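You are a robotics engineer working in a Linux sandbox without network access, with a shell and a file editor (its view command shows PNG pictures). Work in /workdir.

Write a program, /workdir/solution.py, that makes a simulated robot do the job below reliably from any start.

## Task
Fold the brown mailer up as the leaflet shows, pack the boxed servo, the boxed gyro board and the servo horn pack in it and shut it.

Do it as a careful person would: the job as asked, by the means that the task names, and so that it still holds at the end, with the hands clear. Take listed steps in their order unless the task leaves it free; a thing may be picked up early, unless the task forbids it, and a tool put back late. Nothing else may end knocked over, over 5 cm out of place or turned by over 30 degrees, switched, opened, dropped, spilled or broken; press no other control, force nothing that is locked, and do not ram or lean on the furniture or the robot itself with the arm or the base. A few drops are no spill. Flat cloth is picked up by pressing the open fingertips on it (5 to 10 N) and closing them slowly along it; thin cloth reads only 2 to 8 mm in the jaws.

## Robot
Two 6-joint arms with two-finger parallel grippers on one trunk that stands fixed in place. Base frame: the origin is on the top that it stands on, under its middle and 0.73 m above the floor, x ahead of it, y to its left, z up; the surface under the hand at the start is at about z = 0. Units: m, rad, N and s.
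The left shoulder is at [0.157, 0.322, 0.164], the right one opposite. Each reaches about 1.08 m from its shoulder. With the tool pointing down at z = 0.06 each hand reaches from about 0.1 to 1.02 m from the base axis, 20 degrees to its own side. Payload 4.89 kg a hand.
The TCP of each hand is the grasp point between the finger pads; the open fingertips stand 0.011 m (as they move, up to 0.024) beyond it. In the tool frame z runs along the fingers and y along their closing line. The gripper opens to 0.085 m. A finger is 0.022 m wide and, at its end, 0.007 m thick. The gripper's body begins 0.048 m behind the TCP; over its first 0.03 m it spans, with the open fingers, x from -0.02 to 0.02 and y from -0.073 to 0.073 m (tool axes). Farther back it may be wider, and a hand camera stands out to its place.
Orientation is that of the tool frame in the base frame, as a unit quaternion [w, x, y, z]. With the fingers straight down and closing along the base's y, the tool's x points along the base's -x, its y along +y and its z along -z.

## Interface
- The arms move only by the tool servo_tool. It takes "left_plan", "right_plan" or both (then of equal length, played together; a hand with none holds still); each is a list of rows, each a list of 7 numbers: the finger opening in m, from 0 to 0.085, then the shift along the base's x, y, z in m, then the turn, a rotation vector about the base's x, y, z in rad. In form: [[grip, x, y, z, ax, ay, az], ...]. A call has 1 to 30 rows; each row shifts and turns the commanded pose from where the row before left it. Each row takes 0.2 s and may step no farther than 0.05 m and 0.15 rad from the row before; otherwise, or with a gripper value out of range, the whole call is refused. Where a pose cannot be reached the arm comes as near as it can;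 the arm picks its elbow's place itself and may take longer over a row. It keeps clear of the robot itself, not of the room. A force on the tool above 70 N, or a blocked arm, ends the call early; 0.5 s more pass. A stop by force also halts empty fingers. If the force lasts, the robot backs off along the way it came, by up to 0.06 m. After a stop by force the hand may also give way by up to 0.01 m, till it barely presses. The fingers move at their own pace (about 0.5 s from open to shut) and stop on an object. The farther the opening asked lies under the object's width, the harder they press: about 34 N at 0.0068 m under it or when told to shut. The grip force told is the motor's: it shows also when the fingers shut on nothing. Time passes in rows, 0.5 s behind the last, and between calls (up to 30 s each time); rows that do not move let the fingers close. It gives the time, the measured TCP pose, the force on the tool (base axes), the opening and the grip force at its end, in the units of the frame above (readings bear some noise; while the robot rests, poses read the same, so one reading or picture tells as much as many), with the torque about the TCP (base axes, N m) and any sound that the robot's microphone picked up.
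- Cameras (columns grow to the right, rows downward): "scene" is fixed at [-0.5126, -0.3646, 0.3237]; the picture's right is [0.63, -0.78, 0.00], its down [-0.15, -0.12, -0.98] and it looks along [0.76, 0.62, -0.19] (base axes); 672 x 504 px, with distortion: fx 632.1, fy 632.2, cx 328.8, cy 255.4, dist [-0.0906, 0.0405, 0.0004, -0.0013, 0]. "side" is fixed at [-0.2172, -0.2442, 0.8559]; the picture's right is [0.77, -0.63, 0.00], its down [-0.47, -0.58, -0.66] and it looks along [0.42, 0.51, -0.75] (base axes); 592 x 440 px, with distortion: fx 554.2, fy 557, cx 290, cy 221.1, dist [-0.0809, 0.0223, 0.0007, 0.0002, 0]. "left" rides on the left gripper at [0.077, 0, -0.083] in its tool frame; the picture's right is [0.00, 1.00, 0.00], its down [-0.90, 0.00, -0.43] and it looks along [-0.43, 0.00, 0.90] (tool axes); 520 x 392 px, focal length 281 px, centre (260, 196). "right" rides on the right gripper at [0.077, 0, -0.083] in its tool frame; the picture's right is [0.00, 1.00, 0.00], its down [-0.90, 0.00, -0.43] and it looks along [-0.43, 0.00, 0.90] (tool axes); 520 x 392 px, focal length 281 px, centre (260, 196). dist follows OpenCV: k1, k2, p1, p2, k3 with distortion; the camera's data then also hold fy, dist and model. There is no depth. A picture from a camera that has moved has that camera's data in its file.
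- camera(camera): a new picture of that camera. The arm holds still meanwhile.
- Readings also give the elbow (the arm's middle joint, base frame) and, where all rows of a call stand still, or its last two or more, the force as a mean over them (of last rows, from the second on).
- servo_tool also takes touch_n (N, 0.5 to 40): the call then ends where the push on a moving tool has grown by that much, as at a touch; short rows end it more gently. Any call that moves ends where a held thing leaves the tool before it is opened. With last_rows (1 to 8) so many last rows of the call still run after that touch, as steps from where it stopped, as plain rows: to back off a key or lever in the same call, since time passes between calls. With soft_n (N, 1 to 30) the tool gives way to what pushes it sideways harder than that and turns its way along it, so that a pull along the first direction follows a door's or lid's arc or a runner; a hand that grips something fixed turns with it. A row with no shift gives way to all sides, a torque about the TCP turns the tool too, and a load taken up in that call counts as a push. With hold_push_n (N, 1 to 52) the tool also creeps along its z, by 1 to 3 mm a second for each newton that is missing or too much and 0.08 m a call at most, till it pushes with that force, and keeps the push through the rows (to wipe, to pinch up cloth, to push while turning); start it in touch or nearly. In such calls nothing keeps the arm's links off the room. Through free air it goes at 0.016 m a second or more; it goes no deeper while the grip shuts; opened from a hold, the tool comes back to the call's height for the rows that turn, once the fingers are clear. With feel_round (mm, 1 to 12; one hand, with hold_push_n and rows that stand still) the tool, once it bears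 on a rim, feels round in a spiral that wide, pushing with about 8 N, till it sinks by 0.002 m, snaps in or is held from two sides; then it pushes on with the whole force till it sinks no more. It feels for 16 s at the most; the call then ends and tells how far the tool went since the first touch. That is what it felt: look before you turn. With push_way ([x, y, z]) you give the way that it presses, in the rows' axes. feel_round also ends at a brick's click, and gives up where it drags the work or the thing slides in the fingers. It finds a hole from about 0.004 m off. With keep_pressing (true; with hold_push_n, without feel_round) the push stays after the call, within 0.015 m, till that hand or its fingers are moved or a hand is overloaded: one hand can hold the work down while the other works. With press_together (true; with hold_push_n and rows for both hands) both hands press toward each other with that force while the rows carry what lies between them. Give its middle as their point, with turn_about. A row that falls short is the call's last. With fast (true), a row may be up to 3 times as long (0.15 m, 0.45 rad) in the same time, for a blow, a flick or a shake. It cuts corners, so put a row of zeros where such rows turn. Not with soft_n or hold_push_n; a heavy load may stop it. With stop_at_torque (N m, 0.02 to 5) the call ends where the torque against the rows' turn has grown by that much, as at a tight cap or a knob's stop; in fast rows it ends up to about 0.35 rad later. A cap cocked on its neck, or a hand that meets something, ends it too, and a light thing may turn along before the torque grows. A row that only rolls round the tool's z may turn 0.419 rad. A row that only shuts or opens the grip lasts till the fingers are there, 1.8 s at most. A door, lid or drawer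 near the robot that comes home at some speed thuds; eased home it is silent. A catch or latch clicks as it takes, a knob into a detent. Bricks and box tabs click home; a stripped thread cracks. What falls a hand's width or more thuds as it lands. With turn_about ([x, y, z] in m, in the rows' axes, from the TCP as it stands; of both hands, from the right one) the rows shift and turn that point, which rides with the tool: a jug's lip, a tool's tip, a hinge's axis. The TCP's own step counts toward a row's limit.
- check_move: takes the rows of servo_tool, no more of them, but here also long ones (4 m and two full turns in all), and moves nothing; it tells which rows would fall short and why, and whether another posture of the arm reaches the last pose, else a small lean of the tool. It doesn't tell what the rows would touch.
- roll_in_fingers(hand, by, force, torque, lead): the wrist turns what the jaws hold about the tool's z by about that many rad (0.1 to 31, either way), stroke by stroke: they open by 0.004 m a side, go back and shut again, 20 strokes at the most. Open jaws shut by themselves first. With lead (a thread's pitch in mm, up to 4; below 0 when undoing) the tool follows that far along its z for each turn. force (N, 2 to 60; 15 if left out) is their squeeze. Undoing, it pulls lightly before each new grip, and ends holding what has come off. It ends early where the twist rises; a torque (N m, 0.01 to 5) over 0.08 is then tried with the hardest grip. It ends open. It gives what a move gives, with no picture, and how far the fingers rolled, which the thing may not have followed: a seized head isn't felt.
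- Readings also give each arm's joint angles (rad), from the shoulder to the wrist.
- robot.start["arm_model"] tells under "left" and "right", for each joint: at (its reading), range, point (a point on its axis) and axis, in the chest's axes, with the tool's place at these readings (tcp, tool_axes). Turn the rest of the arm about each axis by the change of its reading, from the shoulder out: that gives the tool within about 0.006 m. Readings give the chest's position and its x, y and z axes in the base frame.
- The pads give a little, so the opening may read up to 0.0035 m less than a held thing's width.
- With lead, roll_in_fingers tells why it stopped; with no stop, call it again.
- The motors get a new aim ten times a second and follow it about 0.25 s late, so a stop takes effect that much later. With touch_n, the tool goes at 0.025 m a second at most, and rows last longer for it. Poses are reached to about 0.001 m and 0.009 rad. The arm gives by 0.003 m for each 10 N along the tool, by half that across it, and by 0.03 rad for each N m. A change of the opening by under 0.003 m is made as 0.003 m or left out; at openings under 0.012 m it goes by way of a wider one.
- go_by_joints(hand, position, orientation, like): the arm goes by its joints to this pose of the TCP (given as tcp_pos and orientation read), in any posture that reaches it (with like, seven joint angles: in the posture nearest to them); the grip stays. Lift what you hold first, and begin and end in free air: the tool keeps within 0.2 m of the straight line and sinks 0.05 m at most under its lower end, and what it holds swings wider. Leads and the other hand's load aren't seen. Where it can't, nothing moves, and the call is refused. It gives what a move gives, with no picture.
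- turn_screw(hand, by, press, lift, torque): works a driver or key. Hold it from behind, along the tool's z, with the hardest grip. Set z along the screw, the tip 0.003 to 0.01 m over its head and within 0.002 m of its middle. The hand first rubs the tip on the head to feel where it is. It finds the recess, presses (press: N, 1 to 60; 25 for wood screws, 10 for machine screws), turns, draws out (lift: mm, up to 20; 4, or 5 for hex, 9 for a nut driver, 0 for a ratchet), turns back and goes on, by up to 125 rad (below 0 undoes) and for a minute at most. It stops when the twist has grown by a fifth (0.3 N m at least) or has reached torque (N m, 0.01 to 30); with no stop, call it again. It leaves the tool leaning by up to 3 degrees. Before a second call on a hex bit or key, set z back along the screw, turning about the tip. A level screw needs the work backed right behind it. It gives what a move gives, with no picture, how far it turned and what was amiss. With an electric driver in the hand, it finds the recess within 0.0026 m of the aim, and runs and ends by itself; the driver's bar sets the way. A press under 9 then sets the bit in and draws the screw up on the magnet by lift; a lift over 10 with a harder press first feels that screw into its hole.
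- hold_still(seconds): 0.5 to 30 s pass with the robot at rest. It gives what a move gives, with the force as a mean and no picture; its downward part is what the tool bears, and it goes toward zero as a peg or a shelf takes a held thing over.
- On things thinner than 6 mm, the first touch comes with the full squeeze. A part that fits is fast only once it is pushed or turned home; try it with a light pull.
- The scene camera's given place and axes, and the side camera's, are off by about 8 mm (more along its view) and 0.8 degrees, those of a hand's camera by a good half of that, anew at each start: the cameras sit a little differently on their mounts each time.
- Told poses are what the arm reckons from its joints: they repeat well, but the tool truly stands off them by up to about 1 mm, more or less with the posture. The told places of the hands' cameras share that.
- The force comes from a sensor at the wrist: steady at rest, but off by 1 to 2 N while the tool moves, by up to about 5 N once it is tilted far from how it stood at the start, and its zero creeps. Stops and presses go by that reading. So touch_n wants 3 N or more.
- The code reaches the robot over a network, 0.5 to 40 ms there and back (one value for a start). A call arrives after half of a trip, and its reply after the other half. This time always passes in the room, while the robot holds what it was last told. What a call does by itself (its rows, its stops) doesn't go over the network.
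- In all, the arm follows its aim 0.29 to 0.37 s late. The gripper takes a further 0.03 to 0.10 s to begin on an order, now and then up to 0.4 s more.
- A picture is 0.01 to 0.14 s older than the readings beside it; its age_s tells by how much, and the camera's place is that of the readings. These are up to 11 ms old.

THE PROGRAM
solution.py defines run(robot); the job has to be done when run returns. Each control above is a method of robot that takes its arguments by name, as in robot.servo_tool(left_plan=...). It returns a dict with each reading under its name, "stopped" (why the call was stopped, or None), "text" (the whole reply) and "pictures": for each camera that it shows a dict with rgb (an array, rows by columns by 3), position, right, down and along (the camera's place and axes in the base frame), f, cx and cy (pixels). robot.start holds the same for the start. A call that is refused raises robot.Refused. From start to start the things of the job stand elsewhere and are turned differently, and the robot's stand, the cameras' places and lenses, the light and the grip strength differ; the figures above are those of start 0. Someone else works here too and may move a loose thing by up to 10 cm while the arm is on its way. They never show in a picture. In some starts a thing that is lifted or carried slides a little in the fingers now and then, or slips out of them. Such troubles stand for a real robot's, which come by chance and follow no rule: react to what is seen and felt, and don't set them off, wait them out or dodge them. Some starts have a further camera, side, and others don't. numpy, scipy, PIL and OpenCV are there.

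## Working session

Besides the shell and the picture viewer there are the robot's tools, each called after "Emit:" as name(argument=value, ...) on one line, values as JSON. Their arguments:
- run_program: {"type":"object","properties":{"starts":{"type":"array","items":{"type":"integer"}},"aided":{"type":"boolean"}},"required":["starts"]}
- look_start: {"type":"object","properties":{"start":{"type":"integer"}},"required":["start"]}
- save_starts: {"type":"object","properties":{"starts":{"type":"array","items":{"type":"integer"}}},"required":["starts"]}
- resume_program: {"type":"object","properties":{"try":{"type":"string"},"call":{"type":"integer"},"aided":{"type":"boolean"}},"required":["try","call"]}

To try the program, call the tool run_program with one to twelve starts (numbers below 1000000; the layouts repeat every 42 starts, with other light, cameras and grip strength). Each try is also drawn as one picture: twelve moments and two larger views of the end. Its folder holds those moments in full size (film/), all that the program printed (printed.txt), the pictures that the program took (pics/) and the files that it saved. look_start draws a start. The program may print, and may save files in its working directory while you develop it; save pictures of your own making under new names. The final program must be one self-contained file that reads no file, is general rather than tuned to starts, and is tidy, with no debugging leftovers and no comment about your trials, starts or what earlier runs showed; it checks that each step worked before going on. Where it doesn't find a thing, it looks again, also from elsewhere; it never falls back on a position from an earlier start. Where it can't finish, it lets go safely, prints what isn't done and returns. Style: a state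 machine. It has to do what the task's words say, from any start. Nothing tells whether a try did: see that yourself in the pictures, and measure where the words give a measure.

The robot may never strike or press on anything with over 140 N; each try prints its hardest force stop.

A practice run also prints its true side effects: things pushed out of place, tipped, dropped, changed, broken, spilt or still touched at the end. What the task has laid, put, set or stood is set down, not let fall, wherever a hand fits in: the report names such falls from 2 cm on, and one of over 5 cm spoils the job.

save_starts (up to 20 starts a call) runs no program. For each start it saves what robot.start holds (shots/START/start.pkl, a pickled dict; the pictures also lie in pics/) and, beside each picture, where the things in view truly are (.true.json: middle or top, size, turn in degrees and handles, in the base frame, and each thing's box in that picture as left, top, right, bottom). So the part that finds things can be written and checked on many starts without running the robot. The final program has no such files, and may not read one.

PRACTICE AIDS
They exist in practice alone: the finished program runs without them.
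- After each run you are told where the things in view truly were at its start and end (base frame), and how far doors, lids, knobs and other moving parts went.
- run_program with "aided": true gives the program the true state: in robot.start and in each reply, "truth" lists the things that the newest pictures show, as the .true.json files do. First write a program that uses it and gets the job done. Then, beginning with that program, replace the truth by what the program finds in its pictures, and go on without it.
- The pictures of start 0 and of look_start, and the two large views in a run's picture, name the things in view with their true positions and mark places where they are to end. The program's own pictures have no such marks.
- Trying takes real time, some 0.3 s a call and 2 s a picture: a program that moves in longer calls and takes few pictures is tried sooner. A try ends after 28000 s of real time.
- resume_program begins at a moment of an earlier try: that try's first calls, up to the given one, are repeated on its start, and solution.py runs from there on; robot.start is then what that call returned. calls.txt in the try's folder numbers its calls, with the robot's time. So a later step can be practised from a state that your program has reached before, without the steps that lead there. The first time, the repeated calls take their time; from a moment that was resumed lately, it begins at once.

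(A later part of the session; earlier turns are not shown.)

```bash
cd /workdir && cat parts/p4_fit.py parts/p8_eyes.py
```

```text
# ---------------------------------------------------------------- fitting strokes to the arms

LEAST_ROOM, STATION_ROOM, AMPLE_ROOM = 0.0, 0.006, 0.014
Fit = namedtuple("Fit", "room hand stroke hold rest")


def upstanding(cloud):
    return np.vstack([cloud[cloud[:, 2] > 0.008], FAR_AWAY])


@lru_cache(maxsize=2000)
def card_tree(folds, without):
    return cKDTree(upstanding(card_dots(dict(folds), without) * MM))


def card_room(mailer, folds, shape, without=()):
    """The room between balls and the panels that stand up."""
    placed = np.column_stack([mailer.local(shape[:, :3]) * MM, shape[:, 3]])
    return clearance(card_tree(tuple((name, round(angle)) for name, angle in folds.items()), without), placed)


def shared_room(mailer, hold, holder, worker, least):
    """The smallest room of a holding arm while the other one goes through its bodies."""
    room = AMPLE_ROOM
    for neighbour, folds in worker[len(worker) // 2:] + worker[:len(worker) // 2]:
        room = min(room, *holder.gaps_to(neighbour).values(), card_room(mailer, folds, holder.arm) - 0.012,
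                   card_room(mailer, folds, holder.hand, hold.touches) + 0.008)
        if room < least:
            return -1.0
    return room


def low_balls(shape, height):
    return shape[shape[:, 2] - shape[:, 3] < height]


class Operation:
    """Strokes that do one thing in different ways, the holds that may go with them and the hands that may work."""

    def __init__(self, strokes, holds=(), hands=HANDS):
        self.strokes, self.holds, self.hands = strokes, holds, hands

    @cached_property
    def card(self):
        """All places that the card passes through, in the mailer's frame."""
        return thinned(np.vstack([card_dots(folds) for _, _, folds in self.strokes[0].samples]), 12.0)

    @cached_property
    def result(self):
        return thinned(card_dots(self.strokes[0].samples[-1][2]), 12.0)


def footprint(frame, fit, card=np.zeros((0, 3))):
    """The places low over the table that the hands and the card pass through."""
    keys = fit.stroke.samples + (fit.hold.samples if fit.hold else [])
    hands = [low_balls(place_hand(frame.place(pose), opening), 0.03)[:, :3] for pose, opening, _ in keys]
    return np.vstack(hands + [frame.world(card[card[:, 2] < 30])])


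# ---------------------------------------------------------------- planning on the table

BASE_CORNERS = lifted(PANELS["base"][3], 0.0)
FEET = [foot_of(hand)[:2] for hand in HANDS]
FLAT_CARD = thinned(card_dots({}), 12.0)
STATION_STEP = np.array([0.04, 0.04, 15 * DEG])
BETWEEN_ARMS = (0.27, -0.05)
CARRY_WEIGHT = np.array([1.0, 1.0, 0.25])


class Scene:
    """The table, what stands on it, the mailer and the parts that are not packed."""

    def __init__(self, bounds, obstacles, mailer):
        self.low, self.high = bounds
        self.obstacles, self.things = obstacles, cKDTree(obstacles)
        self.mailer = mailer
        self.parts = {}

    def cloud(self, without=None):
        parts = [part.cloud() for name, part in self.parts.items() if name != without]
        return np.vstack([self.obstacles, self.mailer.cloud(), *parts])

    def inset(self, points):
        """How far all the points lie within the table's rim."""
        flat = np.atleast_2d(points)[:, :2]
        return min((flat - self.low).min(initial=1.0), (self.high - flat).min(initial=1.0))

    def card_gaps(self, mailer, card, lasting):
        """The room of the card's points beyond the margins to keep; where they last, the shoulders must swing past."""
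        card, lasting = mailer.world(card), mailer.world(lasting)
        raised, tall = upstanding(card), np.vstack([lasting[lasting[:, 2] > 0.09], FAR_AWAY])
        return {"base on the table": self.inset(mailer.world(BASE_CORNERS)),
                "card to things": min(0.05, self.things.query(card, distance_upper_bound=0.05)[0].min()) - 0.018,
                "card to pole": (cdist(raised, POLE[:, :3]) - POLE[:, 3]).min() - 0.015,
                "card to feet": cdist(raised[:, :2], FEET).min() - 0.095,
                "card to shoulders": (cdist(tall, SWINGING[:, :3]) - SWINGING[:, 3]).min() - 0.015}

    def best_rest(self, hand, bodies):
        """(room, number) of the posture in which an arm best waits while the other one goes through these bodies."""
        rooms = []
        for waiting in RESTING[hand]:
            rooms.append(min(AMPLE_ROOM, clearance(self.things, waiting.swept) - 0.012,
                             *(value for body in bodies for value in body.gaps_to(waiting).values())))
            if rooms[-1] == AMPLE_ROOM:
                break
        return max(rooms), int(np.argmax(rooms))

    def bodies_along(self, frame, hand, stroke, things, least):
        """The arm's smallest room along a stroke and its (body, folds) there, or no bodies if that is under least."""
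        chain = []
        for pose, opening, folds in stroke.samples:
            joints = solve_joints(hand, frame.place(pose))
            if joints is None or (chain and np.abs(joints - chain[-1][0]).max() > 0.9):
                return -1.0, []
            chain.append((joints, opening, folds))
        room, bodies = AMPLE_ROOM, []
        for joints, opening, folds in chain:
            body = Body(hand, joints, opening)
            room = min(room, *body.gaps().values(), clearance(things, body.swept) - 0.012,
                       card_room(frame, folds, body.arm) - 0.012, self.inset(low_balls(body.hand, 0.008)))
            if room < least:
                return -1.0, []
            bodies.append((body, folds))
        return room, bodies

    def fit_arms(self, frame, operation, least, enough=AMPLE_ROOM, things=None):
        """The hand, stroke and hold with the most room, or None; the first with enough room ends the search."""
        best, things = None, things or self.things
        for hand in sorted(operation.hands, key=lambda name: np.linalg.norm(frame.centre - foot_of(name))):
            holders = {}
            for stroke in operation.strokes:
                own, worker = self.bodies_along(frame, hand, stroke, things, least)
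                for hold in (operation.holds or [None]) if worker else ():
                    rest = 0
                    if hold is None:
                        room, rest = self.best_rest(other(hand), [body for body, _ in worker[::-2]])
                    else:
                        if hold not in holders:
                            holders[hold] = self.bodies_along(frame, other(hand), hold, things, least)
                        room, bodies = holders[hold]
                        if min(room, own) >= least:
                            room = min(room, shared_room(frame, hold, bodies[-1][0], worker, least))
                    if min(room, own) >= least:
                        best = Fit(min(room, own), hand, stroke, hold, rest)
                        least = best.room + 0.002
                        if least > enough:
                            return best
        return best

    def fit(self, mailer, operation, least=LEAST_ROOM, enough=AMPLE_ROOM):
        if min(self.card_gaps(mailer, operation.card, operation.result).values()) < least - STATION_ROOM:
            return None
        return self.fit_arms(mailer, operation, least, enough)

    def fit_grasp(self, part, strokes, hands=HANDS):
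        things = cKDTree(upstanding(self.cloud(without=part.name)), balanced_tree=False, compact_nodes=False)
        return self.fit_arms(part, Operation(strokes, hands=hands), LEAST_ROOM, things=things)

    def stations(self, operations, near, leeway):
        """Distinct places of the mailer that suit all operations: near ones and those with leeway first."""
        @lru_cache(maxsize=None)
        def suits(cell):
            return all(self.fit(mailer_at(cell), operation, STATION_ROOM, STATION_ROOM) for operation in operations)

        def mailer_at(cell):
            x, y, yaw = cell * STATION_STEP
            return Mailer((x, y), yaw, self.mailer.folds)

        cells = itertools.product(range(4, 14), range(-12, 11), range(24))
        queue = sorted((near.apart(mailer_at(cell)), False, cell) for cell in cells)
        given = []
        while queue:
            cost, proven, cell = heapq.heappop(queue)
            if any(mailer_at(cell).apart(station) < 0.07 for station in given):
                continue
            if proven:
                given.append(mailer_at(cell))
                yield given[-1]
            elif suits(cell):
                failing = sum(not suits(tuple(cell + way)) for way in np.vstack([np.eye(3, dtype=int), -np.eye(3, dtype=int)]))
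                heapq.heappush(queue, (cost + leeway * failing, True, cell))

    def plan_carry(self, mailer, station):
        """A fit for the pinch by which the mailer can be slid to the station, and its places on the way; or None."""
        folds = mailer.folds
        card = thinned(card_dots(folds), 12.0)
        turning = wrap(station.yaw - mailer.yaw)
        start = np.array([*mailer.centre[:2], mailer.yaw])
        grips = []
        for stroke, hand in itertools.product(carrying_strokes(folds), HANDS):
            ends = [self.bodies_along(place, hand, stroke, self.things, LEAST_ROOM)[1] for place in (mailer, station)]
            if all(ends):
                room, rest = self.best_rest(other(hand), [body for end in ends for body, _ in end])
                if room >= LEAST_ROOM:
                    grips.append(Fit(room, hand, stroke, None, rest))

        def gaps(state):
            trial = Mailer(state[:2], state[2], folds)
            joints = solve_joints(fit.hand, trial.place(fit.stroke.parts["hold"][0][0]))
            if joints is None:
                return {"reach": -1.0}
            body = Body(fit.hand, joints, CARD * MM)
            return {**self.card_gaps(trial, card, card), **body.gaps(), **body.gaps_to(RESTING[other(fit.hand)][fit.rest]),
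                    "things": clearance(self.things, body.swept) - 0.012, "card": card_room(trial, folds, body.arm) - 0.012}

        for rounds in (0, 250):
            for way in (turning, turning - 2 * np.pi * np.sign(turning)):
                goal = np.array([*station.centre[:2], mailer.yaw + way])
                low, high = np.minimum(start, goal) - [0.1, 0.15, 0.5], np.maximum(start, goal) + [0.1, 0.15, 0.5]
                for fit in grips if abs(way) < 4.2 else ():
                    path = plan_path(gaps, start, goal, CARRY_WEIGHT, low, high, rounds)
                    if path:
                        return fit, [Mailer(state[:2], state[2], folds)
                                     for a, b in zip(path, path[1:]) for state in line(a, b, CARRY_WEIGHT, 0.02)[1:]]
        return None

    def plan_pushes(self, station, suits, tries=2500):
        """Pushes that slide the flat blank to a place near the station that suits: each a (fit, its places); or None."""
        allowed = {name: min(0.0, value - 0.002) for name, value in self.card_gaps(self.mailer, FLAT_CARD, FLAT_CARD).items()}
        queue, order, seen = [], itertools.count(), set()

        @lru_cache(maxsize=None)
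        def touching(blank, spot, inward):
            return [(hand, style) for style in PUSH_STYLES for hand in HANDS
                    if self.bodies_along(blank, hand, pushing(spot, inward, style), self.things, 0.002)[1]]

        def branch(blank, plan):
            for (spot, inward), veer, length in itertools.product(PUSH_SPOTS, (0, -20, 20), (30, 70, 120)):
                end = slid(blank, spot, inward + veer, length)
                cost = 0.035 * len(plan) + 0.0003 * abs(veer) + end.apart(station)
                heapq.heappush(queue, (cost, next(order), blank, plan, end, (spot, inward, veer, length)))

        branch(self.mailer, [])
        while queue and tries:
            _, _, blank, plan, end, (spot, inward, veer, length) = heapq.heappop(queue)
            cell = tuple(np.round([*end.centre[:2] / 0.02, end.yaw / 0.12]))
            if cell in seen:
                continue
            tries -= 1
            places = [slid(blank, spot, inward + veer, way) for way in steps(0, length, 25)[1:]]
            if any(value < allowed[name] for place in places for name, value in self.card_gaps(place, FLAT_CARD, FLAT_CARD).items()):
                continue
            fits = (self.fit_arms(blank, Operation([pushing(spot, inward, style, veer, length)], hands=(hand,)), 0.002)
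                    for hand, style in touching(blank, spot, inward))
            fit = next(filter(None, fits), None)
            if fit:
                seen.add(cell)
                plan = plan + [(fit, [blank, *places])]
                if end.apart(station) < 0.03 and suits(end):
                    return plan
                branch(end, plan)
        return None

    def free_place(self, part, hand, stroke, busy):
        """A place out of the busy ones and far from the work where this grasp can set a part down, and its fit; or None."""
        taken = cKDTree(np.vstack([busy, self.cloud(without=part.name), POLE[:4, :3]])[:, :2])
        spots = [np.array([x, y]) for x in np.arange(0.16, 0.56, 0.04) for y in np.arange(-0.72, 0.7, 0.04)]
        spots = [spot for spot in spots if self.inset(spot) > 0.06 and taken.query(spot)[0] > 0.085]
        spots.sort(key=lambda spot: 0.25 * np.linalg.norm(spot - part.centre[:2]) - min(0.6, np.linalg.norm(spot - (0.25, -0.05))))
        for spot, angle in itertools.product(spots, (0, 45, -45, 90, -90, 135, -135, 180)):
            place = Part(part.name, spot, part.yaw + angle * DEG)
            fit = self.fit_grasp(place, [stroke], (hand,))
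            if fit and self.fit_grasp(place, packing_grasps(part.name), (hand,)):
                return place, fit
        return None

    def plan_parking(self, part, busy):
        """A grasp of a part, a free place for it and the fit there; or None."""
        for hand in sorted(HANDS, key=lambda name: np.linalg.norm(part.centre - foot_of(name))):
            grasp = self.fit_grasp(part, any_grasps(part.name), (hand,))
            parking = grasp and self.free_place(part, hand, grasp.stroke, busy)
            if parking:
                return grasp, *parking
        return None


# ---------------------------------------------------------------- looking

SURVEY = {"right": [(0.24, -0.62), (0.22, -0.2), (0.48, -0.05)], "left": [(0.24, 0.5), (0.48, 0.33), (0.22, 0.12)]}
SURVEY_HEIGHT, CLEAR_HEIGHT = 0.58, 0.35
FROM_ABOVE = [(0, 0), (9, 0), (9, 90), (9, 180), (9, 270)]
FROM_AROUND = [(25, bearing) for bearing in range(0, 360, 45)]
PATCH = lifted(list(itertools.product(np.linspace(-1, 1, 7), repeat=2)), 0.0)
BEHIND_SHOULDERS = {hand: foot_of(hand) + [-0.18, 0, 0.14] + PATCH * [0.05, 0.2, 0] for hand in HANDS}
# Until the table has been seen, the arms keep clear of these places.
UNSEEN = np.array([(x, y, 0.28) for x in np.arange(-0.3, 0.7, 0.04) for y in np.arange(-0.9, 0.9, 0.04) if not -0.2 < x < 0.42]
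                  + [(-0.125, y, 0.16) for y in np.arange(-0.7, 0.7, 0.02)])
PART_MISFIT = 0.006
GOOD_FIT, FAIR_FIT = 0.72, 0.5


def from_aside(mailer, *bearings):
    return [(35, mailer.yaw / DEG + bearing + extra) for bearing in bearings for extra in (-20, 0, 20)]


class Eyes:
    """Takes pictures with the hands' cameras and chooses where from."""

    def __init__(self, arms):
        self.arms = arms
        self.mounts = Mounts()
        self.greys = {}

    def take(self, hand):
        data = self.arms.robot.camera(camera=hand)["pictures"][hand]
        picture = Picture(hand, data, np.vstack([self.arms.body(name).whole for name in HANDS] + [POLE]))
        self.mounts.fix([picture])
        if hand in self.greys:
            picture.balance(self.greys[hand])
        return picture

    def best_view(self, neighbours, points, distance, slants, cloud):
        """(share of the points in sight, hand, pose) of the best view by one of the hands, each beside its neighbour."""
        target = (points.min(0) + points.max(0)) / 2
        best = (-np.inf, 0.0, None, None)
        for hand, neighbour in neighbours.items():
            opening = self.arms.opening(hand)
            space = Surroundings(hand, opening, neighbour, cloud, 0.03)
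            for pose in view_poses(target, distance, slants):
                joints = solve_joints(hand, pose)
                if joints is None:
                    continue
                shapes = np.vstack([Body(hand, joints, opening).whole, neighbour.whole, POLE])
                share = in_view(camera_pose(pose), points, shapes).mean()
                score = share - 0.1 * np.linalg.norm((joints - self.arms.joints(hand)) * JOINT_WEIGHT)
                if score > best[0] and space.room(joints) > 0.005:
                    best = score, share, hand, pose
        return best[1:]

    def settle_colours(self, pictures):
        self.greys = {hand: table_grey([picture for picture in pictures if picture.hand == hand]) for hand in HANDS}
        for picture in pictures:
            picture.balance(self.greys[picture.hand])

    def measure(self, pictures, belief, doubtful=()):
        """The mailer as the pictures show it, or None; a good fit also tells how the cameras sit."""
        finding = measure_mailer(pictures, [belief], self.mounts, doubtful)
        if finding.agreement < GOOD_FIT:
            self.mounts.fix(pictures)
            guesses = [belief, search_mailer(pictures, belief, 0.12, range(-30, 31, 5))]
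            finding = measure_mailer(pictures, guesses, self.mounts, [*doubtful, *loose_folds(belief.folds)])
        if finding.agreement > GOOD_FIT:
            self.mounts = finding.mounts
        self.mounts.fix(pictures)
        return finding.mailer if finding.agreement > FAIR_FIT else None

    def find_blank(self, pictures):
        """The flat mailer in pictures of the whole table, or None."""
        spots = np.vstack([picture.ground(picture.pixels[::4, ::4])[(picture.card[::4, ::4] > 0.8) & (picture.clear[::4, ::4] > 0)]
                           for picture in pictures])
        spots = thinned(spots[(np.abs(spots[:, 0] - 0.25) < 0.3) & (np.abs(spots[:, 1]) < 0.9)], 0.01)
        for _ in range(3):
            if len(spots) < 100:
                break
            crowds = cKDTree(spots).query_ball_point(spots, 0.16, return_length=True)
            blank = self.measure(pictures, search_mailer(pictures, Mailer(spots[crowds.argmax()], 0), 0.14, range(0, 360, 6)))
            if blank:
                return blank
            spots = spots[np.linalg.norm(spots - spots[crowds.argmax()], axis=1) > 0.2]
        return None


def best_part(pictures, name, scene, near=None):
    """The best sighting of a part on the table in the pictures, or None."""
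    found = [(misfit + (0.01 * np.linalg.norm(part.centre - near.centre) if near else 0), part)
             for picture in pictures for misfit, part in find_parts(picture, name)
             if misfit < PART_MISFIT and scene.inset(part.centre) > -0.01]
    if not found:
        return None
    part = min(found, key=lambda sighting: sighting[0])[1]
    return Part(name, part.centre, near.yaw + wrap(2 * (part.yaw - near.yaw)) / 2) if near else part
```

```bash
cd /workdir && cat exp/ed.py && cat exp/aid.py && cat exp/mock.py && cat exp/pl.py && cat mock.sh
```

```text
def sub(f,a,b,n=1):
    f=f if '/' in f else __import__('glob').glob(f'/workdir/parts/p{f}_*.py')[0]
    s=open(f).read(); assert s.count(a)>=1,(f,a); assert n==0 or s.count(a)==n,(f,a,s.count(a)); open(f,'w').write(s.replace(a,b))


# ---- development helpers
import pickle, os, time, traceback
np.set_printoptions(suppress=True, legacy='1.25')
RESUME, STOP, TROUBLES = None, None, 5
def truth_of(res):
    t = res.get('truth') or []; t = t['things'] if isinstance(t, dict) else t
    return {x['name'].replace('brown mailer ', ''): x for x in t}
def short(n): return n.replace('front wall','front').replace('back wall','back').replace('tuck flap','flap').replace('outer wall','outer').replace('inner wall','inner').replace('wall top','top').replace('lid wing','wing')
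def abbr(n): return ''.join(w[0] for w in n.split()).upper() if ' ' in n else n
def notes(r): return [l[:110] for l in r['text'].split('\n') if l and not l.startswith(('t:', 'left_', 'right_', 'chest', 'left joints', 'right joints', 'stops so far'))]
def ps(m): return f'({m.centre[0]:.3f},{m.centre[1]:.3f},{m.yaw/DEG%360:.1f})'
def true_mailer(t):
    f = {short(k): v['now'] for k, v in t.items() if 'now' in v and short(k) in PANELS}; pose = None
    for k in ('front wall', 'back wall'):
        if k in t:
            a = np.array(t[k]['axis']); yaw = np.arctan2(a[1], a[0]) + (np.pi if k == 'front wall' else 0)
            pose = (np.array(t[k]['pivot']) + turn(yaw * UP)[:, 1] * (0.0565 if k == 'front wall' else -0.0565), yaw)
    if 'brown mailer' in t: pose = (t['brown mailer']['centre'], t['brown mailer']['yaw'] * DEG)
    return pose, f
FITS = []; _measure = measure_mailer
def measure_mailer(*a):
    FITS.append(_measure(*a))
    if FITS[-1].agreement < GOOD_FIT: print(f'    poor fit {FITS[-1].agreement:.2f}/{FITS[-1].count} of {len(a[0])} pictures')
    return FITS[-1]
class Spy:
    def __init__(s, robot): s.robot = robot; s.start = robot.start; s.Refused = robot.Refused; s.last = None; s.n = 0
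    def __getattr__(s, name):
        def call(**k):
            r = s.last = getattr(s.robot, name)(**k); s.n += 1
            if name != 'camera' and ((r['stopped'] and 'touch_n' not in k) or 'heard' in r['text']): print(f'    #{s.n} t={r["t"]}', notes(r))
            return r
        return call
class DevJob(Job):
    def __init__(s, robot):
        s.spy = Spy(robot); Job.__init__(s, s.spy); s.tag = ''; s.t = {}; s.log = []; s.k = 0; take = s.eyes.take
        def logged(hand):
            p = take(hand); r = s.spy.last; t = truth_of(r); s.t.update(t); m = s.scene and s.scene.mailer
            d = {k: v for k, v in r['pictures'][hand].items() if k != 'rgb'}
            s.log.append(dict(hand=hand, data=d, png=cv2.imencode('.png', p.rgb)[1], joints={h: s.arms.joints(h) for h in HANDS}, opening={h: s.arms.opening(h) for h in HANDS},
                              truth=t, tag=s.tag, state=s.now, n=s.spy.n, belief=m and (m.centre, m.yaw, dict(m.folds)), mounts={h: s.eyes.mounts.errors.reshape(2, 6)[k] for k, h in enumerate(HANDS)}, greys=dict(s.eyes.greys)))
            return p
        s.eyes.take = logged; s.now = None; s.cpu = time.process_time()
    def flush(s):
        if s.log: pickle.dump(s.log, open(f'log_{s.k:03d}.pkl', 'wb')); s.log = []
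    def next_state(s):
        s.flush(); s.k += 1; sc = s.scene
        pickle.dump(dict(scene=sc and ((sc.low, sc.high), sc.obstacles, (sc.mailer.centre, sc.mailer.yaw, sc.mailer.folds), {n: (p.centre, p.yaw) for n, p in sc.parts.items()}),
                         packed=s.packed, righted=s.righted, pressed=s.pressed, upset=s.upset, rests=s.rests, mounts=(s.eyes.mounts.errors, s.eyes.mounts.sureness), greys=s.eyes.greys, grip=s.arms.grip, holder=s.holder,
                         hold=s.hold and (s.hold.folds, s.hold.touches, s.hold.notes, s.hold.parts)), open(f'state_{s.spy.n:04d}.pkl', 'wb'))
        s.now = Job.next_state(s)
        print(f'== #{s.spy.n} t={s.arms.reading["t"]:.0f} cpu={time.process_time() - s.cpu:.0f} {time.strftime("%H:%M:%S")}', end=' ')
        if STOP and s.now and s.now[0] == STOP: raise Trouble('dev stop')
        if s.tries['recover',] > TROUBLES: raise Trouble('dev stop: troubles')
        return s.now
    def resume(s, path):
        d = pickle.load(open(path, 'rb')); b, o, m, parts = d['scene']
        s.scene = Scene(b, o, Mailer(*m)); s.scene.parts = {n: Part(n, *v) for n, v in parts.items()}
        s.packed, s.eyes.greys, s.arms.grip, s.holder = (d[k] for k in ('packed', 'greys', 'grip', 'holder'))
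        s.pressed, s.righted, s.upset, s.rests = d.get('pressed', False), d.get('righted', False), d.get('upset', False), d.get('rests', s.rests)
        s.eyes.mounts = Mounts(np.concatenate([d['mounts'][h] for h in HANDS])) if isinstance(d['mounts'], dict) else Mounts(*d['mounts'])
        if d['hold']: f, t, n, p = d['hold']; s.hold = Stroke(f, t, **n); s.hold.parts = p
    def compare(s, tag, folds=False):
        pose, f = true_mailer(s.t); m = s.scene.mailer
        if pose is None:
            if folds: print('   ', tag, ps(m), ' '.join(f'{abbr(k)}={v:.0f}' for k, v in m.folds.items() if abs(v) > 3 and abs(v - 90) > 3))
            return None
        e = Mailer(*pose, m.folds | f); d = e.local(m.centre); tilt = s.t.get('brown mailer', {}).get('tilt')
        if folds or e.apart(m) > 0.0025:
            print('   ', tag, ps(e), f'err {d[0]:.1f},{d[1]:.1f},{wrap(m.yaw - e.yaw) / DEG:.1f}', f'tilt {tilt}' if tilt else '',
                  ' '.join(f'{abbr(k)}={v:.0f}({m.folds[k]:.0f})' for k, v in sorted(f.items()) if abs(v - m.folds[k]) > 4 or (k == 'back' and v > 5)) if folds else '')
        return e
    def survey(s, slants):
        s.tag = 'survey'; Job.survey(s, slants); s.compare('survey', True); sc = s.scene
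        print('    table', np.round([*sc.low, *sc.high], 2), 'obstacles', len(sc.obstacles), np.round([*sc.obstacles[:-1].min(0, initial=9), *sc.obstacles[:-1].max(0, initial=-9)], 2),
              {n[-5:]: (round(np.linalg.norm(p.centre[:2] - s.t[n]['centre'][:2]) * 1000), round(wrap(2 * (p.yaw - s.t[n]['yaw'] * DEG)) / 2 / DEG)) for n, p in sc.parts.items() if n in s.t})
    def glance(s, hand):
        s.tag = 'glance'; s.t = {}
        try: Job.glance(s, hand)
        except Trouble: s.compare('glance', True); raise
        if s.t: s.compare('glance')
        s.tag = ''
    def look(s, *a, **k):
        s.tag = 'look'; s.t = {}; measure = s.eyes.measure
        try: return Job.look(s, *a, **k)
        finally: s.compare(f'look {FITS[-1].agreement:.2f}/{FITS[-1].count}' if FITS else 'look', True); s.tag = ''
    def prepare(s, op, *l):
        f = Job.prepare(s, op, *l); print(f'    fit {f.hand[0]}{op.strokes.index(f.stroke)} hold {[h.spot for h in op.holds].index(f.hold.spot) if f.hold else None} room {f.room * 1000:.0f} #{s.spy.n}'); return f
    def carry(s, *ops):
        Job.carry(s, *ops); print(f'    carried to {ps(s.scene.mailer)} #{s.spy.n}')
    def park(s, name, busy=FAR_AWAY):
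        s.tag = 'park'; Job.park(s, name, busy); print(f'    parked {name[-5:]} {ps(s.scene.parts[name])} #{s.spy.n}')
    def push_blank(s, fit):
        print('    push', fit.hand, np.round(fit.stroke.parts['push'][0][0][0][:2] * 1000), '->', np.round(fit.stroke.parts['push'][-1][0][0][:2] * 1000)); Job.push_blank(s, fit)
    def place_blank(s):
        look = s.look
        def told(**k): print('    predicted', ps(s.scene.mailer), 'station', ps(s.station)); look(**k)
        s.look = told
        try: Job.place_blank(s)
        finally: del s.look
def run(robot):
    job = DevJob(robot)
    if RESUME: job.resume(RESUME)
    try: job.run()
    except Exception: print(traceback.format_exc()[-900:])
    job.flush(); print('calls', job.spy.n, 't', job.arms.reading['t'], 'cpu', round(time.process_time() - job.cpu))
import sys,time,io,contextlib,traceback; sys.path[:0]=['/tmp/mk','/workdir','/workdir/exp']
import solution as SOL
from pl import *
from common import start
class MockRobot:
    Refused=KeyError
    def __init__(s,i):
        st=start(i); s.start={k:v for k,v in st.items() if k!='pictures'}; a=Arms(s); s.p={h:a.pose(h) for h in HANDS}; s.w={h:0.085 for h in HANDS}; s.t=0; s.calls=0; s.pics=0; s.F={h:0 for h in HANDS}; s.q={}
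    def read(s,stopped=None,text=''):
        r={'t':s.t,'stopped':stopped,'text':text}; s.calls+=1
        for h in HANDS:
            q=solve_joints(h,s.p[h]); assert q is not None,('IK',h,s.p[h])
            x,y,z,w=Rotation.from_matrix(s.p[h][1]).as_quat()
            r.update({h+'_tcp_pos':s.p[h][0],h+'_orientation':[w,x,y,z],h+'_opening':s.w[h] or 0.003,h+'_finger_force':10,h+'_wrist_force':[0,0,s.F[h]],h+'_joint angles':np.insert(q,2,0)})
        return r
    def hold_still(s,seconds): s.t+=seconds; return s.read()
    def servo_tool(s,left_plan=None,right_plan=None,touch_n=None,hold_push_n=None,push_way=None,keep_pressing=False):
        h='left' if left_plan else 'right'; plan=left_plan or right_plan; assert 1<=len(plan)<=30; went=0; s.t+=0.5; s.F[h]=30*keep_pressing
        for row in plan:
            assert 0<=row[0]<=0.085 and np.linalg.norm(row[1:4])<=0.05 and np.linalg.norm(row[4:])<=0.15,row
            s.p[h]=(s.p[h][0]+row[1:4],turn(row[4:])@s.p[h][1]); s.w[h]=row[0]; s.t+=0.2; went+=np.linalg.norm(row[1:4])
            q=solve_joints(h,s.p[h]); assert q is not None,('IK row',h,np.round(s.q.get(h,0),2))
            if h in s.q and np.abs(q-s.q[h]).max()>0.6: print('  JUMP',h,np.round(s.q[h],2),np.round(q,2))
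            s.q[h]=q
            if touch_n and went>0.008: return s.read('touch')
        if hold_push_n and push_way[2]==0: s.p[h]=(s.p[h][0]+0.009*np.array(push_way),s.p[h][1])
        return s.read(text='heard: click, click' if row[0]==0.007 else '')
class MockJob(Job):
    def survey(s,slants):
        for hand in HANDS: s.arms.shift(hand,max(0.0,CLEAR_HEIGHT-s.arms.aim[hand][0][2])*UP,0.045)
        for hand,spot in SURVEY if s.full else ():
            if not s.view(np.array([*spot,0.0])+0.28*PATCH,SURVEY_HEIGHT,slants,(hand,)): print('  NO VIEW',hand,spot)
        s.scene=scene_of(s.i)
    def glance(s,hand): s.arms.robot.pics+=1
    def note_packed(s,name,pics):
        if name not in s.scene.parts: s.packed.add(name)
    def look(s,ex=None,doubtful=()):
        ex=ex or {}; m=s.scene.mailer; d=np.zeros(3)
        if not any(m.folds.values()) and not ex: d=s.rng.normal(size=3)*[0.008,0.008,0.06]
        m=s.scene.mailer=Mailer(m.centre[:2]+d[:2],m.yaw+d[2],m.folds|ex)
        for k,sl in enumerate([FROM_ABOVE,from_aside(m,45,135),from_aside(m,225,315)][:1 if is_flat(m.folds) else 3] if s.full else ()):
            h=s.holder
            if not s.view(m.cloud()[::8],0.42,sl,least=0.5 if k else 0.75): print('  NO VIEW',k)
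            if h and not s.holder: print('  [let go for view',k)
    def carry(s,*ops):
        t=time.time(); Job.carry(s,*ops); print(f'  carried {ps(s.scene.mailer)} {time.time()-t:.0f}s')
    def park(s,name,busy=FAR_AWAY):
        t=time.time(); Job.park(s,name,busy); print(f'  parked {name[-5:]} {ps(s.scene.parts[name])} {time.time()-t:.0f}s')
    def prepare(s,op,*l):
        f=Job.prepare(s,op,*l); print(f'  [{f.hand[0]}{op.strokes.index(f.stroke)} {f.room*1000:.0f} {ps(s.scene.mailer)}]'); return f
def one(a):
    i,full=a
    R=MockRobot(i); J=MockJob(R); J.i=i; J.full=full; J.rng=np.random.default_rng(i); t=time.time()
    def take(h): R.pics+=1; return True
    J.eyes.take=take; SOL.best_part=lambda pics,name,scene,near=None: near
    out=io.StringIO()
    with contextlib.redirect_stdout(out):
        try: J.run()
        except Exception: traceback.print_exc(file=out)
    txt=out.getvalue(); open(f'/tmp/mock_{i}.txt','w').write(txt)
    L=txt.split('\n'); bad=[l.strip() for l in L if l.startswith('  ') and not l.startswith(('  [','  carried','  parked','  File','   '))]
    return f"{i} cpu {time.time()-t:.0f} sim {R.t:.0f} calls {R.calls} pics {R.pics} push {txt.count('place_blank')} park {txt.count('parked')} carry {txt.count('carried')} | {L[-2][:120]} {dict(Counter(bad))}"
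if __name__=='__main__':
    from multiprocessing import Pool
    full='full' in sys.argv; ids=[int(a) for a in sys.argv[1:] if a.isdigit()] or range(42)
    for o in Pool(1 if "one" in sys.argv else 2).imap(one,[(i,full) for i in ids]): print(o[:900],flush=True)
import sys,time; sys.path[:0]=['/workdir','/workdir/exp']
from draw import *
def scene_of(i):
    t=truth(i); A='mailer leaflet' in t and t['mailer leaflet']['centre'][0]>0.2
    obst=FAR_AWAY
    if A:
        L=leaflet_cloud(t['mailer leaflet']['centre'],t['mailer leaflet']['yaw']); obst=obstacle_cloud(np.repeat(L[L[:,2]>0.03]+[0,0,0.01],8,0))
    b=(np.array([-0.05,-0.85]),np.array([0.66,0.55])) if A else (np.array([-0.05,-0.9]),np.array([0.40,0.45]))
    S=Scene(b,obst,Mailer(t['brown mailer']['centre'],t['brown mailer']['yaw']*DEG))
    for n in PARTS:
        S.parts[n]=Part(n,t[n]['centre'],t[n]['yaw']*DEG) if n in t else Part(n,(0.15,-0.15),0.5)
    return S
def ps(m): return f'({m.centre[0]:.2f},{m.centre[1]:.2f},{m.yaw/DEG%360:.0f})'
def one(i):
    S=scene_of(i); f=S.mailer.folds; op=Operation(front_strokes(f),base_holds(f)); t=time.time(); M=Map(230,str(i)); M.dots(S.obstacles[:-1]); M.mailer(S.mailer); M.rect(S.low,S.high)
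    for p in S.parts.values(): M.part(p)
    out=f'{i} {ps(S.mailer)} '
    if S.fit(S.mailer,op): return out+'fits',M
    st=next(S.stations([op],S.mailer,5),None); out+=f'-> {st and ps(st)} {time.time()-t:.0f}s '; t=time.time()
    if st:
        plan=S.plan_pushes(st,op); out+=f'{time.time()-t:.0f}s '
        for fit,pl in plan or []:
            out+=fit.hand[0]+ps(pl[-1]); M.dots(pl[0].world([k[0][0]/MM for k in fit.stroke.parts['push']]),(0,0,255))
        if plan: M.mailer(pl[-1],(200,0,0))
    return out,M
if __name__=='__main__':
    from multiprocessing import Pool
    maps=[]
    for o,M in Pool(2).imap(one,[int(a) for a in sys.argv[1:]] or range(42)): print(o,flush=True); maps.append(M)
    save(maps,4,'plans')
#!/bin/bash
# builds a copy without dev files and runs the mock on it in the background
cd /workdir; mkdir -p /tmp/mk; cat parts/p[1-9a-c]_*.py > /tmp/mk/solution.py
OMP_NUM_THREADS=1 nohup nice -n 15 python3 exp/mock.py "$@" > /tmp/mock_all.txt 2>&1 &
```

```bash
cd /workdir && cat parts/p7_find.py parts/p6_room.py
```

```text
# ---------------------------------------------------------------- finding the mailer

def rim_of(outline, step):
    """Points along a flat outline, and the outline's direction at each."""
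    corners = np.array(outline, float)
    points, ways = [], []
    for a, b in zip(corners, np.roll(corners, -1, 0)):
        count = max(1, round(np.linalg.norm(b - a) / step))
        points.append(a + (np.arange(count)[:, None] + 0.5) / count * (b - a))
        ways.append(np.tile(unit(b - a), (count, 1)))
    return np.vstack(points), np.vstack(ways)


def crease_numbers():
    """For each rim point, the number of the panel on whose crease it lies; 0 on a cut edge."""
    numbers = np.zeros(len(RIM_DOTS), int)
    for number, (name, (parent, crease, way, outline)) in list(enumerate(PANELS.items()))[1:]:
        across = np.array([way[1], way[0]])
        ends = [np.dot(corner, across) for corner in outline if np.dot(np.subtract(corner, crease), way) == 0]
        numbers[np.isin(RIM_OWNERS, [number, NAMES.index(parent)]) & (np.abs((RIM_DOTS - crease) @ way) < 0.1)
                & (RIM_DOTS @ across > min(ends)) & (RIM_DOTS @ across < max(ends))] = number
    return numbers


def panel_map():
    """Which panel lies at each square millimetre of the flat blank."""
    chart = np.full((2 * MAP_MIDDLE, 2 * MAP_MIDDLE), 255, np.uint8)
    for number, panel in enumerate(PANELS.values()):
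        cv2.fillPoly(chart, [np.int32(np.round(panel[3])) + MAP_MIDDLE], number)
    return chart


def lineage(name):
    return [name] + lineage(PANELS[name][0]) if name else []


NAMES = list(PANELS)
MAP_MIDDLE = 300
RIMS = [rim_of(panel[3], 5.0) for panel in PANELS.values()]
RIM_DOTS, RIM_WAYS = (np.vstack(column) for column in zip(*RIMS))
RIM_OWNERS = np.repeat(np.arange(len(RIMS)), [len(points) for points, _ in RIMS])
RIM_CREASES = crease_numbers()
PANEL_MAP = panel_map()
CARRIED_BY = np.array([[name in lineage(panel) for name in NAMES] for panel in NAMES])
CREASE_DOTS = lifted([panel[1] for panel in PANELS.values()], CARD / 2)
CREASE_AXES = lifted([(way[1], -way[0]) for _, _, way, _ in PANELS.values()], 0.0)
Edges = namedtuple("Edges", "numbers depths pixels normals")


class Model:
    """The mailer's panels and their rims, in the base frame."""

    def __init__(self, mailer):
        self.mailer = mailer
        axes, shifts = zip(*panel_frames(mailer.folds).values())
        self.axes, self.origins = mailer.axes @ np.array(axes), mailer.world(shifts)
        self.ways = np.einsum("nij,nj->ni", self.axes[RIM_OWNERS, :, :2], RIM_WAYS)

    def place(self, panels, flat_points):
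        return self.origins[panels] + np.einsum("...ij,...j->...i", self.axes[panels], flat_points) * MM

    def rim(self, depths, numbers=slice(None)):
        """Rim points at some depth (mm) from the outer face."""
        return self.place(RIM_OWNERS[numbers], lifted(RIM_DOTS[numbers], depths))

    def slopes(self, points, numbers):
        """How rim points move with the mailer's x, y and yaw, and with each fold by the degree."""
        panels = np.arange(len(NAMES))
        hinges = np.einsum("nij,nj->ni", self.axes, CREASE_AXES) * DEG
        folding = np.cross(hinges, points[:, None] - self.place(panels, CREASE_DOTS)) * CARRIED_BY[RIM_OWNERS[numbers], :, None]
        sliding = np.broadcast_to(np.eye(3)[:2], (len(points), 2, 3))
        return np.concatenate([sliding, np.cross(UP, points - self.mailer.centre)[:, None], folding], axis=1)

    def exposed(self, eye, points):
        """Which points no panel hides from the eye."""
        near = (points - self.origins[:, None]) @ self.axes / MM
        rays = (eye - points) / np.linalg.norm(eye - points, axis=1, keepdims=True) @ self.axes
        way = (CARD / 2 - near[..., 2]) / np.where(np.abs(rays[..., 2]) < 1e-6, 1e-6, rays[..., 2])
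        cells = np.clip(np.round(near[..., :2] + way[..., None] * rays[..., :2]) + MAP_MIDDLE, 0, 2 * MAP_MIDDLE - 1).astype(int)
        return ~np.any((way > 3) & (PANEL_MAP[cells[..., 1], cells[..., 0]] == np.arange(len(NAMES))[:, None]), axis=0)

    def silhouette(self, picture):
        mask = np.zeros(picture.clear.shape, np.uint8)
        for number, panel in enumerate(PANELS.values()):
            pixels = picture.project(self.place(number, np.vstack([lifted(panel[3], depth) for depth in (0.0, CARD)])))
            if pixels.min() > -998:
                cv2.fillConvexPoly(mask, cv2.convexHull(np.int32(pixels * 16)), 1, shift=4)
        return mask

    def edges(self, picture):
        """The rim points that a picture shows against the background, and those that it shows against card."""
        outer, middle, inner = (picture.project(self.rim(depth)) for depth in (0.0, CARD / 2, CARD))
        along = picture.project(self.rim(CARD / 2) + self.ways * MM) - middle
        length = np.linalg.norm(along, axis=1)
        normals = along[:, ::-1] * [1, -1] / np.maximum(length, 1e-6)[:, None]
        rays = self.rim(CARD / 2) - picture.eye
        facing = np.abs((rays * self.axes[RIM_OWNERS, :, 2]).sum(1)) > 0.14 * np.linalg.norm(rays, axis=1)
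        usable = facing & (length > 0.4 * np.median(length)) & picture.shows(middle + 6 * normals) & picture.shows(middle - 6 * normals)
        covered, found = self.silhouette(picture), []
        for outward in (normals, -normals):
            deep = ((inner - outer) * outward).sum(1) > 0
            pixels = np.where(deep[:, None], inner, outer)
            probes = pixels[:, None] + outward[:, None] * np.array([2, 4, 7])[:, None]
            free = usable & np.all(sample(covered, probes, cv2.INTER_NEAREST) == 0, axis=1)
            found.append((np.flatnonzero(free), CARD * deep[free], pixels[free], outward[free]))
        outline = Edges(*(np.concatenate(column) for column in zip(*found)))
        bent = np.abs([self.mailer.folds[name] for name in NAMES])[RIM_CREASES] > 25
        usable &= ((RIM_CREASES == 0) | (bent & (RIM_CREASES == RIM_OWNERS))) & self.exposed(picture.eye, self.rim(CARD / 2))
        usable[outline.numbers] = False
        return outline, Edges(np.flatnonzero(usable), np.full(usable.sum(), CARD / 2), middle[usable], normals[usable])


def profiles(image, edges, reach):
    """The image across each edge in steps of half a pixel, evened out along the edge."""
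    across = edges.pixels[:, None] + edges.normals[:, None] * np.arange(-reach, reach + 0.1, 0.5)[:, None]
    along = edges.normals[:, None, ::-1] * [1, -1]
    return sum(sample(image, across + way * along) for way in (-1.5, 0, 1.5)) / 3


def outline_strength(picture, edges, reach):
    """How clearly the card's colour ends at each step across the edges; about 1 at a clear one."""
    card = profiles(picture.card, edges, reach + 2)
    return (card[:, :-8] + card[:, 2:-6] - card[:, 6:-2] - card[:, 8:]) / 1.2 * (card[:, :-8] > 0.4)


def inner_strength(picture, edges, reach):
    """How clearly a step in the shade or a dark line runs at each step across the edges; about 1 at a clear one."""
    grey = profiles(picture.grey, edges, reach + 2.5)
    step, line = grey[:, 2:-8] - grey[:, 8:-2], np.maximum(grey[:, :-10] + grey[:, 10:] - 2 * grey[:, 5:-5], 0)
    return np.hypot(step, 0.7 * line) / 0.2


def match(strength, edges, reach):
    """The edges that were found within reach, at the pixels where they are."""
    offsets = np.arange(-reach - 1, reach + 1.1, 0.5)
    best = (strength * (1 - 0.3 * (offsets / reach) ** 2))[:, 2:-2].argmax(1) + 2
    window = best[:, None] + np.arange(-2, 3)
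    near = np.take_along_axis(strength, window, 1)
    weights = np.maximum(near - 0.5 * near[:, 2:3], 1e-5)
    shifts = (weights * offsets[window]).sum(1) / weights.sum(1)
    found = edges._replace(pixels=edges.pixels + edges.normals * shifts[:, None])
    return Edges(*(column[near[:, 2] > 0.45] for column in found))


# How to find each kind of edge, and how much one point of it counts.
EDGE_KINDS = ((outline_strength, 0.08), (inner_strength, 0.02))
PLACE_SPREAD = (0.01, 0.01, 0.06)
Finding = namedtuple("Finding", "mailer agreement count mounts")


class Mounts:
    """What is known of how the hands' cameras sit: their errors, and how sure these are."""

    def __init__(self, errors=None, sureness=None):
        self.errors = np.zeros(12) if errors is None else errors
        self.sureness = np.diag(np.tile(MOUNT_SPREAD, 2) ** -2.0) if sureness is None else sureness

    def fix(self, pictures):
        for picture in pictures:
            picture.mount(self.errors.reshape(2, 6)[HANDS.index(picture.hand)])


def edge_misses(picture, model, edges):
    """By how many pixels the model misses found edges, and how that changes with the model and the cameras' errors."""
    points = model.rim(edges.depths, edges.numbers)
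    seen, pixels = (points - picture.eye) @ picture.axes, picture.project(points)
    pull = np.column_stack([edges.normals, -(edges.normals * seen[:, :2]).sum(1) / seen[:, 2]]) * picture.focal / seen[:, 2:]
    cameras = np.zeros((len(points), 2, 6))
    cameras[:, HANDS.index(picture.hand)] = np.hstack([-pull, np.cross(pull, seen)])
    slopes = np.einsum("npi,ni->np", model.slopes(points, edges.numbers), pull @ picture.axes.T)
    return ((pixels - edges.pixels) * edges.normals).sum(1), np.hstack([slopes, cameras.reshape(-1, 12)])


def fold_spread(folds, name):
    """By how many degrees a fold may be off: what lies on the table or is rolled shut hardly moves."""
    if any(is_rolled(folds, side) and name in boxed_in(side) for side in SIDES):
        return 1.5
    if abs(folds[name]) > 5:
        return 4.0
    if all(folds[member] < 10 for member in lineage(name)):
        return 0.3
    return 4.0 if name == "flap" else 1.0


def fit_mailer(pictures, mailer, mounts, reaches=(14, 8, 4, 2.5)):
    """Moves the mailer, its folds and the cameras onto the edges in the pictures."""
    own = 3 + len(NAMES)
    spreads = np.array([*PLACE_SPREAD, *(fold_spread(mailer.folds, name) for name in NAMES)])
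    firmness = block_diag(np.diag(spreads ** -2.0), mounts.sureness)
    start = np.array([*mailer.centre[:2], mailer.yaw, *(mailer.folds[name] for name in NAMES), *mounts.errors])

    def model_at(values):
        Mounts(values[own:]).fix(pictures)
        return Model(Mailer(values[:2], values[2], dict(zip(NAMES, values[3:own]))))

    values, model = start, model_at(start)
    for reach in reaches:
        sought, matches = 0, []
        for picture in pictures:
            for kind, edges in enumerate(model.edges(picture)[:1 + (reach < 5)]):
                sought += len(edges.numbers) * (kind == 0)
                if len(edges.numbers):
                    matches.append((picture, kind, match(EDGE_KINDS[kind][0](picture, edges, reach + 1), edges, reach)))
        for _ in range(3):
            sureness, pull, agreeing = firmness.copy(), firmness @ (start - values), 0
            for picture, kind, edges in matches:
                misses, slopes = edge_misses(picture, model, edges)
                weighted = slopes.T * EDGE_KINDS[kind][1] / (1 + (misses / (0.3 * reach)) ** 2)
                sureness += weighted @ slopes
                pull -= weighted @ misses
                agreeing += (np.abs(misses) < 0.6 * reach).sum() * (kind == 0)
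            values = values + np.linalg.solve(sureness, pull)
            model = model_at(values)
    learned = Mounts(values[own:], np.linalg.inv(np.linalg.inv(sureness)[own:, own:]))
    return Finding(model.mailer, agreeing / max(60, sought), sought, learned)


def support(pictures, mailer):
    """How well a shape of the mailer explains the card's colour and the edges in the pictures, in rim points."""
    model, total = Model(mailer), 0.0
    for picture in pictures:
        area = (np.linalg.norm(picture.eye - mailer.centre) / picture.focal / MM) ** 2
        total += area * cv2.mean(picture.votes * model.silhouette(picture))[0] * picture.votes.size / 150
        for (strength, _), edges in zip(EDGE_KINDS, model.edges(picture)):
            if len(edges.numbers):
                total += (np.clip(strength(picture, edges, 1).max(1), 0, 1) - 0.55).sum()
    return total


def search_mailer(pictures, mailer, spread, turns):
    """The place within spread, and the turn among these, at which the mailer covers the most card colour."""
    body = mailer.local(mailer.cloud())[::9]
    hull = RIM_DOTS[::5]
    around = lifted(np.vstack([hull + 16 * heading(angle)[:2] for angle in np.arange(6) * np.pi / 3]), 0.0)
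    around = around[cKDTree(mailer.local(mailer.cloud())[:, :2]).query(around[:, :2])[0] > 14][::2]
    shifts = lifted(np.dstack(np.meshgrid(*[np.arange(-spread, spread + 0.001, 0.01)] * 2)).reshape(-1, 2), 0.0)
    votes = [cv2.GaussianBlur(picture.votes, (0, 0), 2) for picture in pictures]
    best = (-np.inf, None)
    for angle in turns:
        trial = Mailer(mailer.centre, mailer.yaw + angle * DEG, mailer.folds)
        scores = sum(sign * sample(vote, picture.project(trial.world(points) + shifts[:, None])).mean(1)
                     for picture, vote in zip(pictures, votes) for points, sign in ((body, 1), (around, -0.5)))
        if scores.max() > best[0]:
            best = scores.max(), Mailer(trial.centre + shifts[scores.argmax()], trial.yaw, trial.folds)
    return best[1]


SPRUNG_ROLL = (43.0, 67.0)
CLEARLY_BETTER = 15.0


def fold_choices(name):
    """The shapes that a fold may have come to; a side wall may be straight, or sprung open from a roll."""
    if name.endswith("outer"):
        shapes = [(outer, 0, 0) for outer in range(0, 91, 5)] + [(outer, *SPRUNG_ROLL) for outer in range(0, 66, 5)] + [(90, 90, 90)]
        return [dict(zip(side_panels(name.split()[0]), map(float, shape))) for shape in shapes]
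    if name == "lid":
        return [{"lid": lid, "flap": flap} for lid in np.arange(-10.0, 91, 5) for flap in (0.0, 55.0, 90.0)]
    angles = np.arange(-20.0, 121, 2.5 if name == "back" else 5)
    return [] if name.endswith(("base", "top", "inner")) else [{name: angle} for angle in angles]


def measure_mailer(pictures, guesses, mounts, doubtful):
    """Finds the mailer's place and the doubtful folds; an angle far from the guessed one must fit clearly better."""
    def fitted(guess):
        finding = fit_mailer(pictures, guess, mounts)
        return support(pictures, finding.mailer), finding

    def settled():
        return Mailer(best.mailer.centre, best.mailer.yaw, guesses[0].folds | {name: best.mailer.folds[name] for name in measured})

    score, best = max(map(fitted, guesses), key=lambda pair: pair[0])
    measured = set()
    for choices in filter(None, map(fold_choices, doubtful)):
        best.mounts.fix(pictures)
        choice = max(choices, key=lambda folds: support(pictures, settled().bent(folds)))
        if any(abs(angle - best.mailer.folds[name]) > 2.5 for name, angle in choice.items()):
            rival_score, rival = fitted(settled().bent(choice))
            if rival_score > score + CLEARLY_BETTER:
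                score, best = rival_score, rival
        measured.update(choice)
    best.mounts.fix(pictures)
    return best._replace(mailer=settled())


# ---------------------------------------------------------------- the table and what stands on it

FLOOR_WARMTH = 0.14
TABLE_BACK = -0.05
GRAIN = 0.02


def table_grey(pictures):
    """The table's colour in these pictures of one camera: the least warm of the common colours before the robot."""
    shades = []
    for picture in pictures:
        spots = picture.ground(picture.pixels[::4, ::4])
        near = (np.abs(spots[..., 0] - 0.18) < 0.16) & (np.abs(spots[..., 1]) < 0.48) & (picture.clear[::4, ::4] > 0)
        shades.append(picture.shade[::4, ::4][near])
    shades = np.vstack(shades)
    shades -= shades.mean(1, keepdims=True)
    warmth = shades[:, 0] - shades[:, 2]
    return np.median(shades[np.abs(warmth - np.percentile(warmth, 15)) < 0.12], axis=0)


def table_bounds(pictures, mailer):
    """The corners of the table top, within the arms' room: it ends where the warmer floor shows."""
    xs, ys = (np.arange(low, high, 0.005) for low, high in zip(ROOM_LOW, ROOM_HIGH))
    grid = np.dstack([*np.meshgrid(xs, ys, indexing="ij"), np.zeros((len(xs), len(ys)))])
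    floor, seen = np.zeros(grid.shape[:2]), np.zeros(grid.shape[:2])
    for picture in pictures:
        pixels = picture.project(grid)
        shown = picture.shows(pixels) & (sample(cv2.dilate(Model(mailer).silhouette(picture), np.ones((9, 9))), pixels) == 0)
        floor += shown * (sample(cv2.GaussianBlur(picture.warm, (0, 0), 1), pixels) > FLOOR_WARMTH)
        seen += shown

    def ends(places, floor, seen, middle):
        gone = (seen.sum(1) > 15) & (floor.sum(1) > 0.6 * seen.sum(1))
        return max([places[0], *places[gone & (places < -middle)]]), min([places[-1], *places[gone & (places > middle)]])

    back, front = ends(xs - 0.12, floor[:, np.abs(ys) < 0.45], seen[:, np.abs(ys) < 0.45], 0.15)
    rows = (xs > 0.05) & (xs < min(front + 0.1, 0.35))
    right, left = ends(ys, floor[rows].T, seen[rows].T, 0.45)
    return np.array([max(back + 0.12, TABLE_BACK), right]), np.array([front + 0.12, left])


def texture(picture):
    return picture.grey - cv2.GaussianBlur(picture.grey, (0, 0), 2.5)


def standing_points(first, second):
    """Points on things that stand up from the table, from two pictures taken a little apart."""
    here, there = texture(first), texture(second)
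    corners = np.float32([[100, 100], [400, 100], [400, 300], [100, 300]])

    def mean(image):
        return cv2.blur(image, (11, 11))

    def likeness(height):
        warp = cv2.getPerspectiveTransform(np.float32(second.project(first.ground(corners, height))), corners)
        moved, clear = (cv2.warpPerspective(image, warp, here.shape[::-1]) for image in (there, second.clear))
        both = cv2.erode(first.clear * clear, np.ones((11, 11)))
        return both * mean(here * moved) / np.sqrt((mean(here ** 2) + GRAIN ** 2) * (mean(moved ** 2) + GRAIN ** 2))

    heights = first.eye[2] * (1 - 1 / np.arange(0.92, 2.3, 0.025))
    scores = np.array([likeness(height) for height in heights])
    best, top = scores.argmax(0), scores.max(0)
    rival = np.where(np.abs(np.arange(len(heights))[:, None, None] - best) > 3, scores, 0).max(0)
    standing = (top > 0.7) & (top > rival + 0.15) & (heights[best] > 0.035) & (best < len(heights) - 1)
    return first.ground(first.pixels[standing], heights[best[standing], None])


def obstacle_cloud(points):
    """Thins the points out, drops strays, and carries each down to the table; low ones get a skirt."""
    cells, counts = np.unique(np.round(points / 0.015), axis=0, return_counts=True)
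    cells = cells[counts >= 8] * 0.015
    if len(cells):
        cells = cells[cKDTree(cells).query_ball_point(cells, 0.04, return_length=True) >= 8]
    columns = [cells * [1, 1, share] for share in np.linspace(0, 1, 14)]
    skirts = [cells[cells[:, 2] < 0.05] * [1, 1, 0] + 0.022 * heading(angle) for angle in np.arange(8) * np.pi / 4]
    return thinned(np.vstack(columns + skirts + [FAR_AWAY]), 0.0075)


# ---------------------------------------------------------------- finding the parts

BEARINGS = np.array([heading(angle)[:2] for angle in np.arange(24) * np.pi / 12])
INSIDE = lifted(list(itertools.product(range(-81, 82, 3), range(-51, 52, 3))), 20.0)


def part_colour(picture, name):
    """How strongly each pixel has this part's colour."""
    first_hue, last_hue = PARTS[name][1]
    strength, hue = cv2.cartToPolar(picture.warm, 3 * picture.green, angleInDegrees=True)
    return strength * ((hue > first_hue) & (hue < last_hue) & (picture.shade.max(2) > np.log(20)))


def lies_within(pictures, name, mailer):
    """Whether a patch of the part's colour shows on the mailer's floor."""
    spots, model, areas = mailer.world(INSIDE), Model(mailer), [0.0]
    for picture in pictures:
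        pixels = picture.project(spots)
        coloured = sample(cv2.medianBlur(part_colour(picture, name), 3), pixels) > 0.25
        areas.append(9.0 * (coloured & picture.shows(pixels) & model.exposed(picture.eye, spots)).sum())
    return max(areas) > 200


def find_parts(picture, name):
    """Every patch of this part's colour that has its shape, as (misfit in metres, part)."""
    size, strength = PARTS[name][0], part_colour(picture, name)
    count, labels = cv2.connectedComponents(np.uint8(strength > 0.17))
    scale = picture.focal / picture.eye[2]
    areas = np.bincount(labels[strength > 0.45], minlength=count) / scale ** 2
    found = []
    for label in np.flatnonzero((areas > 0.0002) & (areas < 0.008)):
        pixels = picture.pixels[labels == label]
        if picture.shows(pixels).mean() < 0.6 or pixels.min() < 2 or np.any(pixels > picture.pixels[-3, -3]):
            continue
        extent = (pixels @ BEARINGS.T).max(0)

        def misses(values):
            corners = picture.project(Part(name, values[:2], values[2]).cloud())
            return np.append((corners @ BEARINGS.T).max(0) + values[3] - extent, 2 * values[3])

        middle = picture.ground(pixels.mean(0), size[2] * MM)
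        fit = min((least_squares(misses, [*middle[:2], yaw, 0.0], x_scale=[0.01, 0.01, 0.3, 3]) for yaw in (0, 0.8, 1.6, 2.4)),
                  key=lambda result: result.cost)
        far = np.linalg.norm(middle - picture.eye)
        found.append((np.sqrt(np.mean(fit.fun ** 2)) * far / picture.focal, Part(name, fit.x[:2], fit.x[2])))
    return found
```

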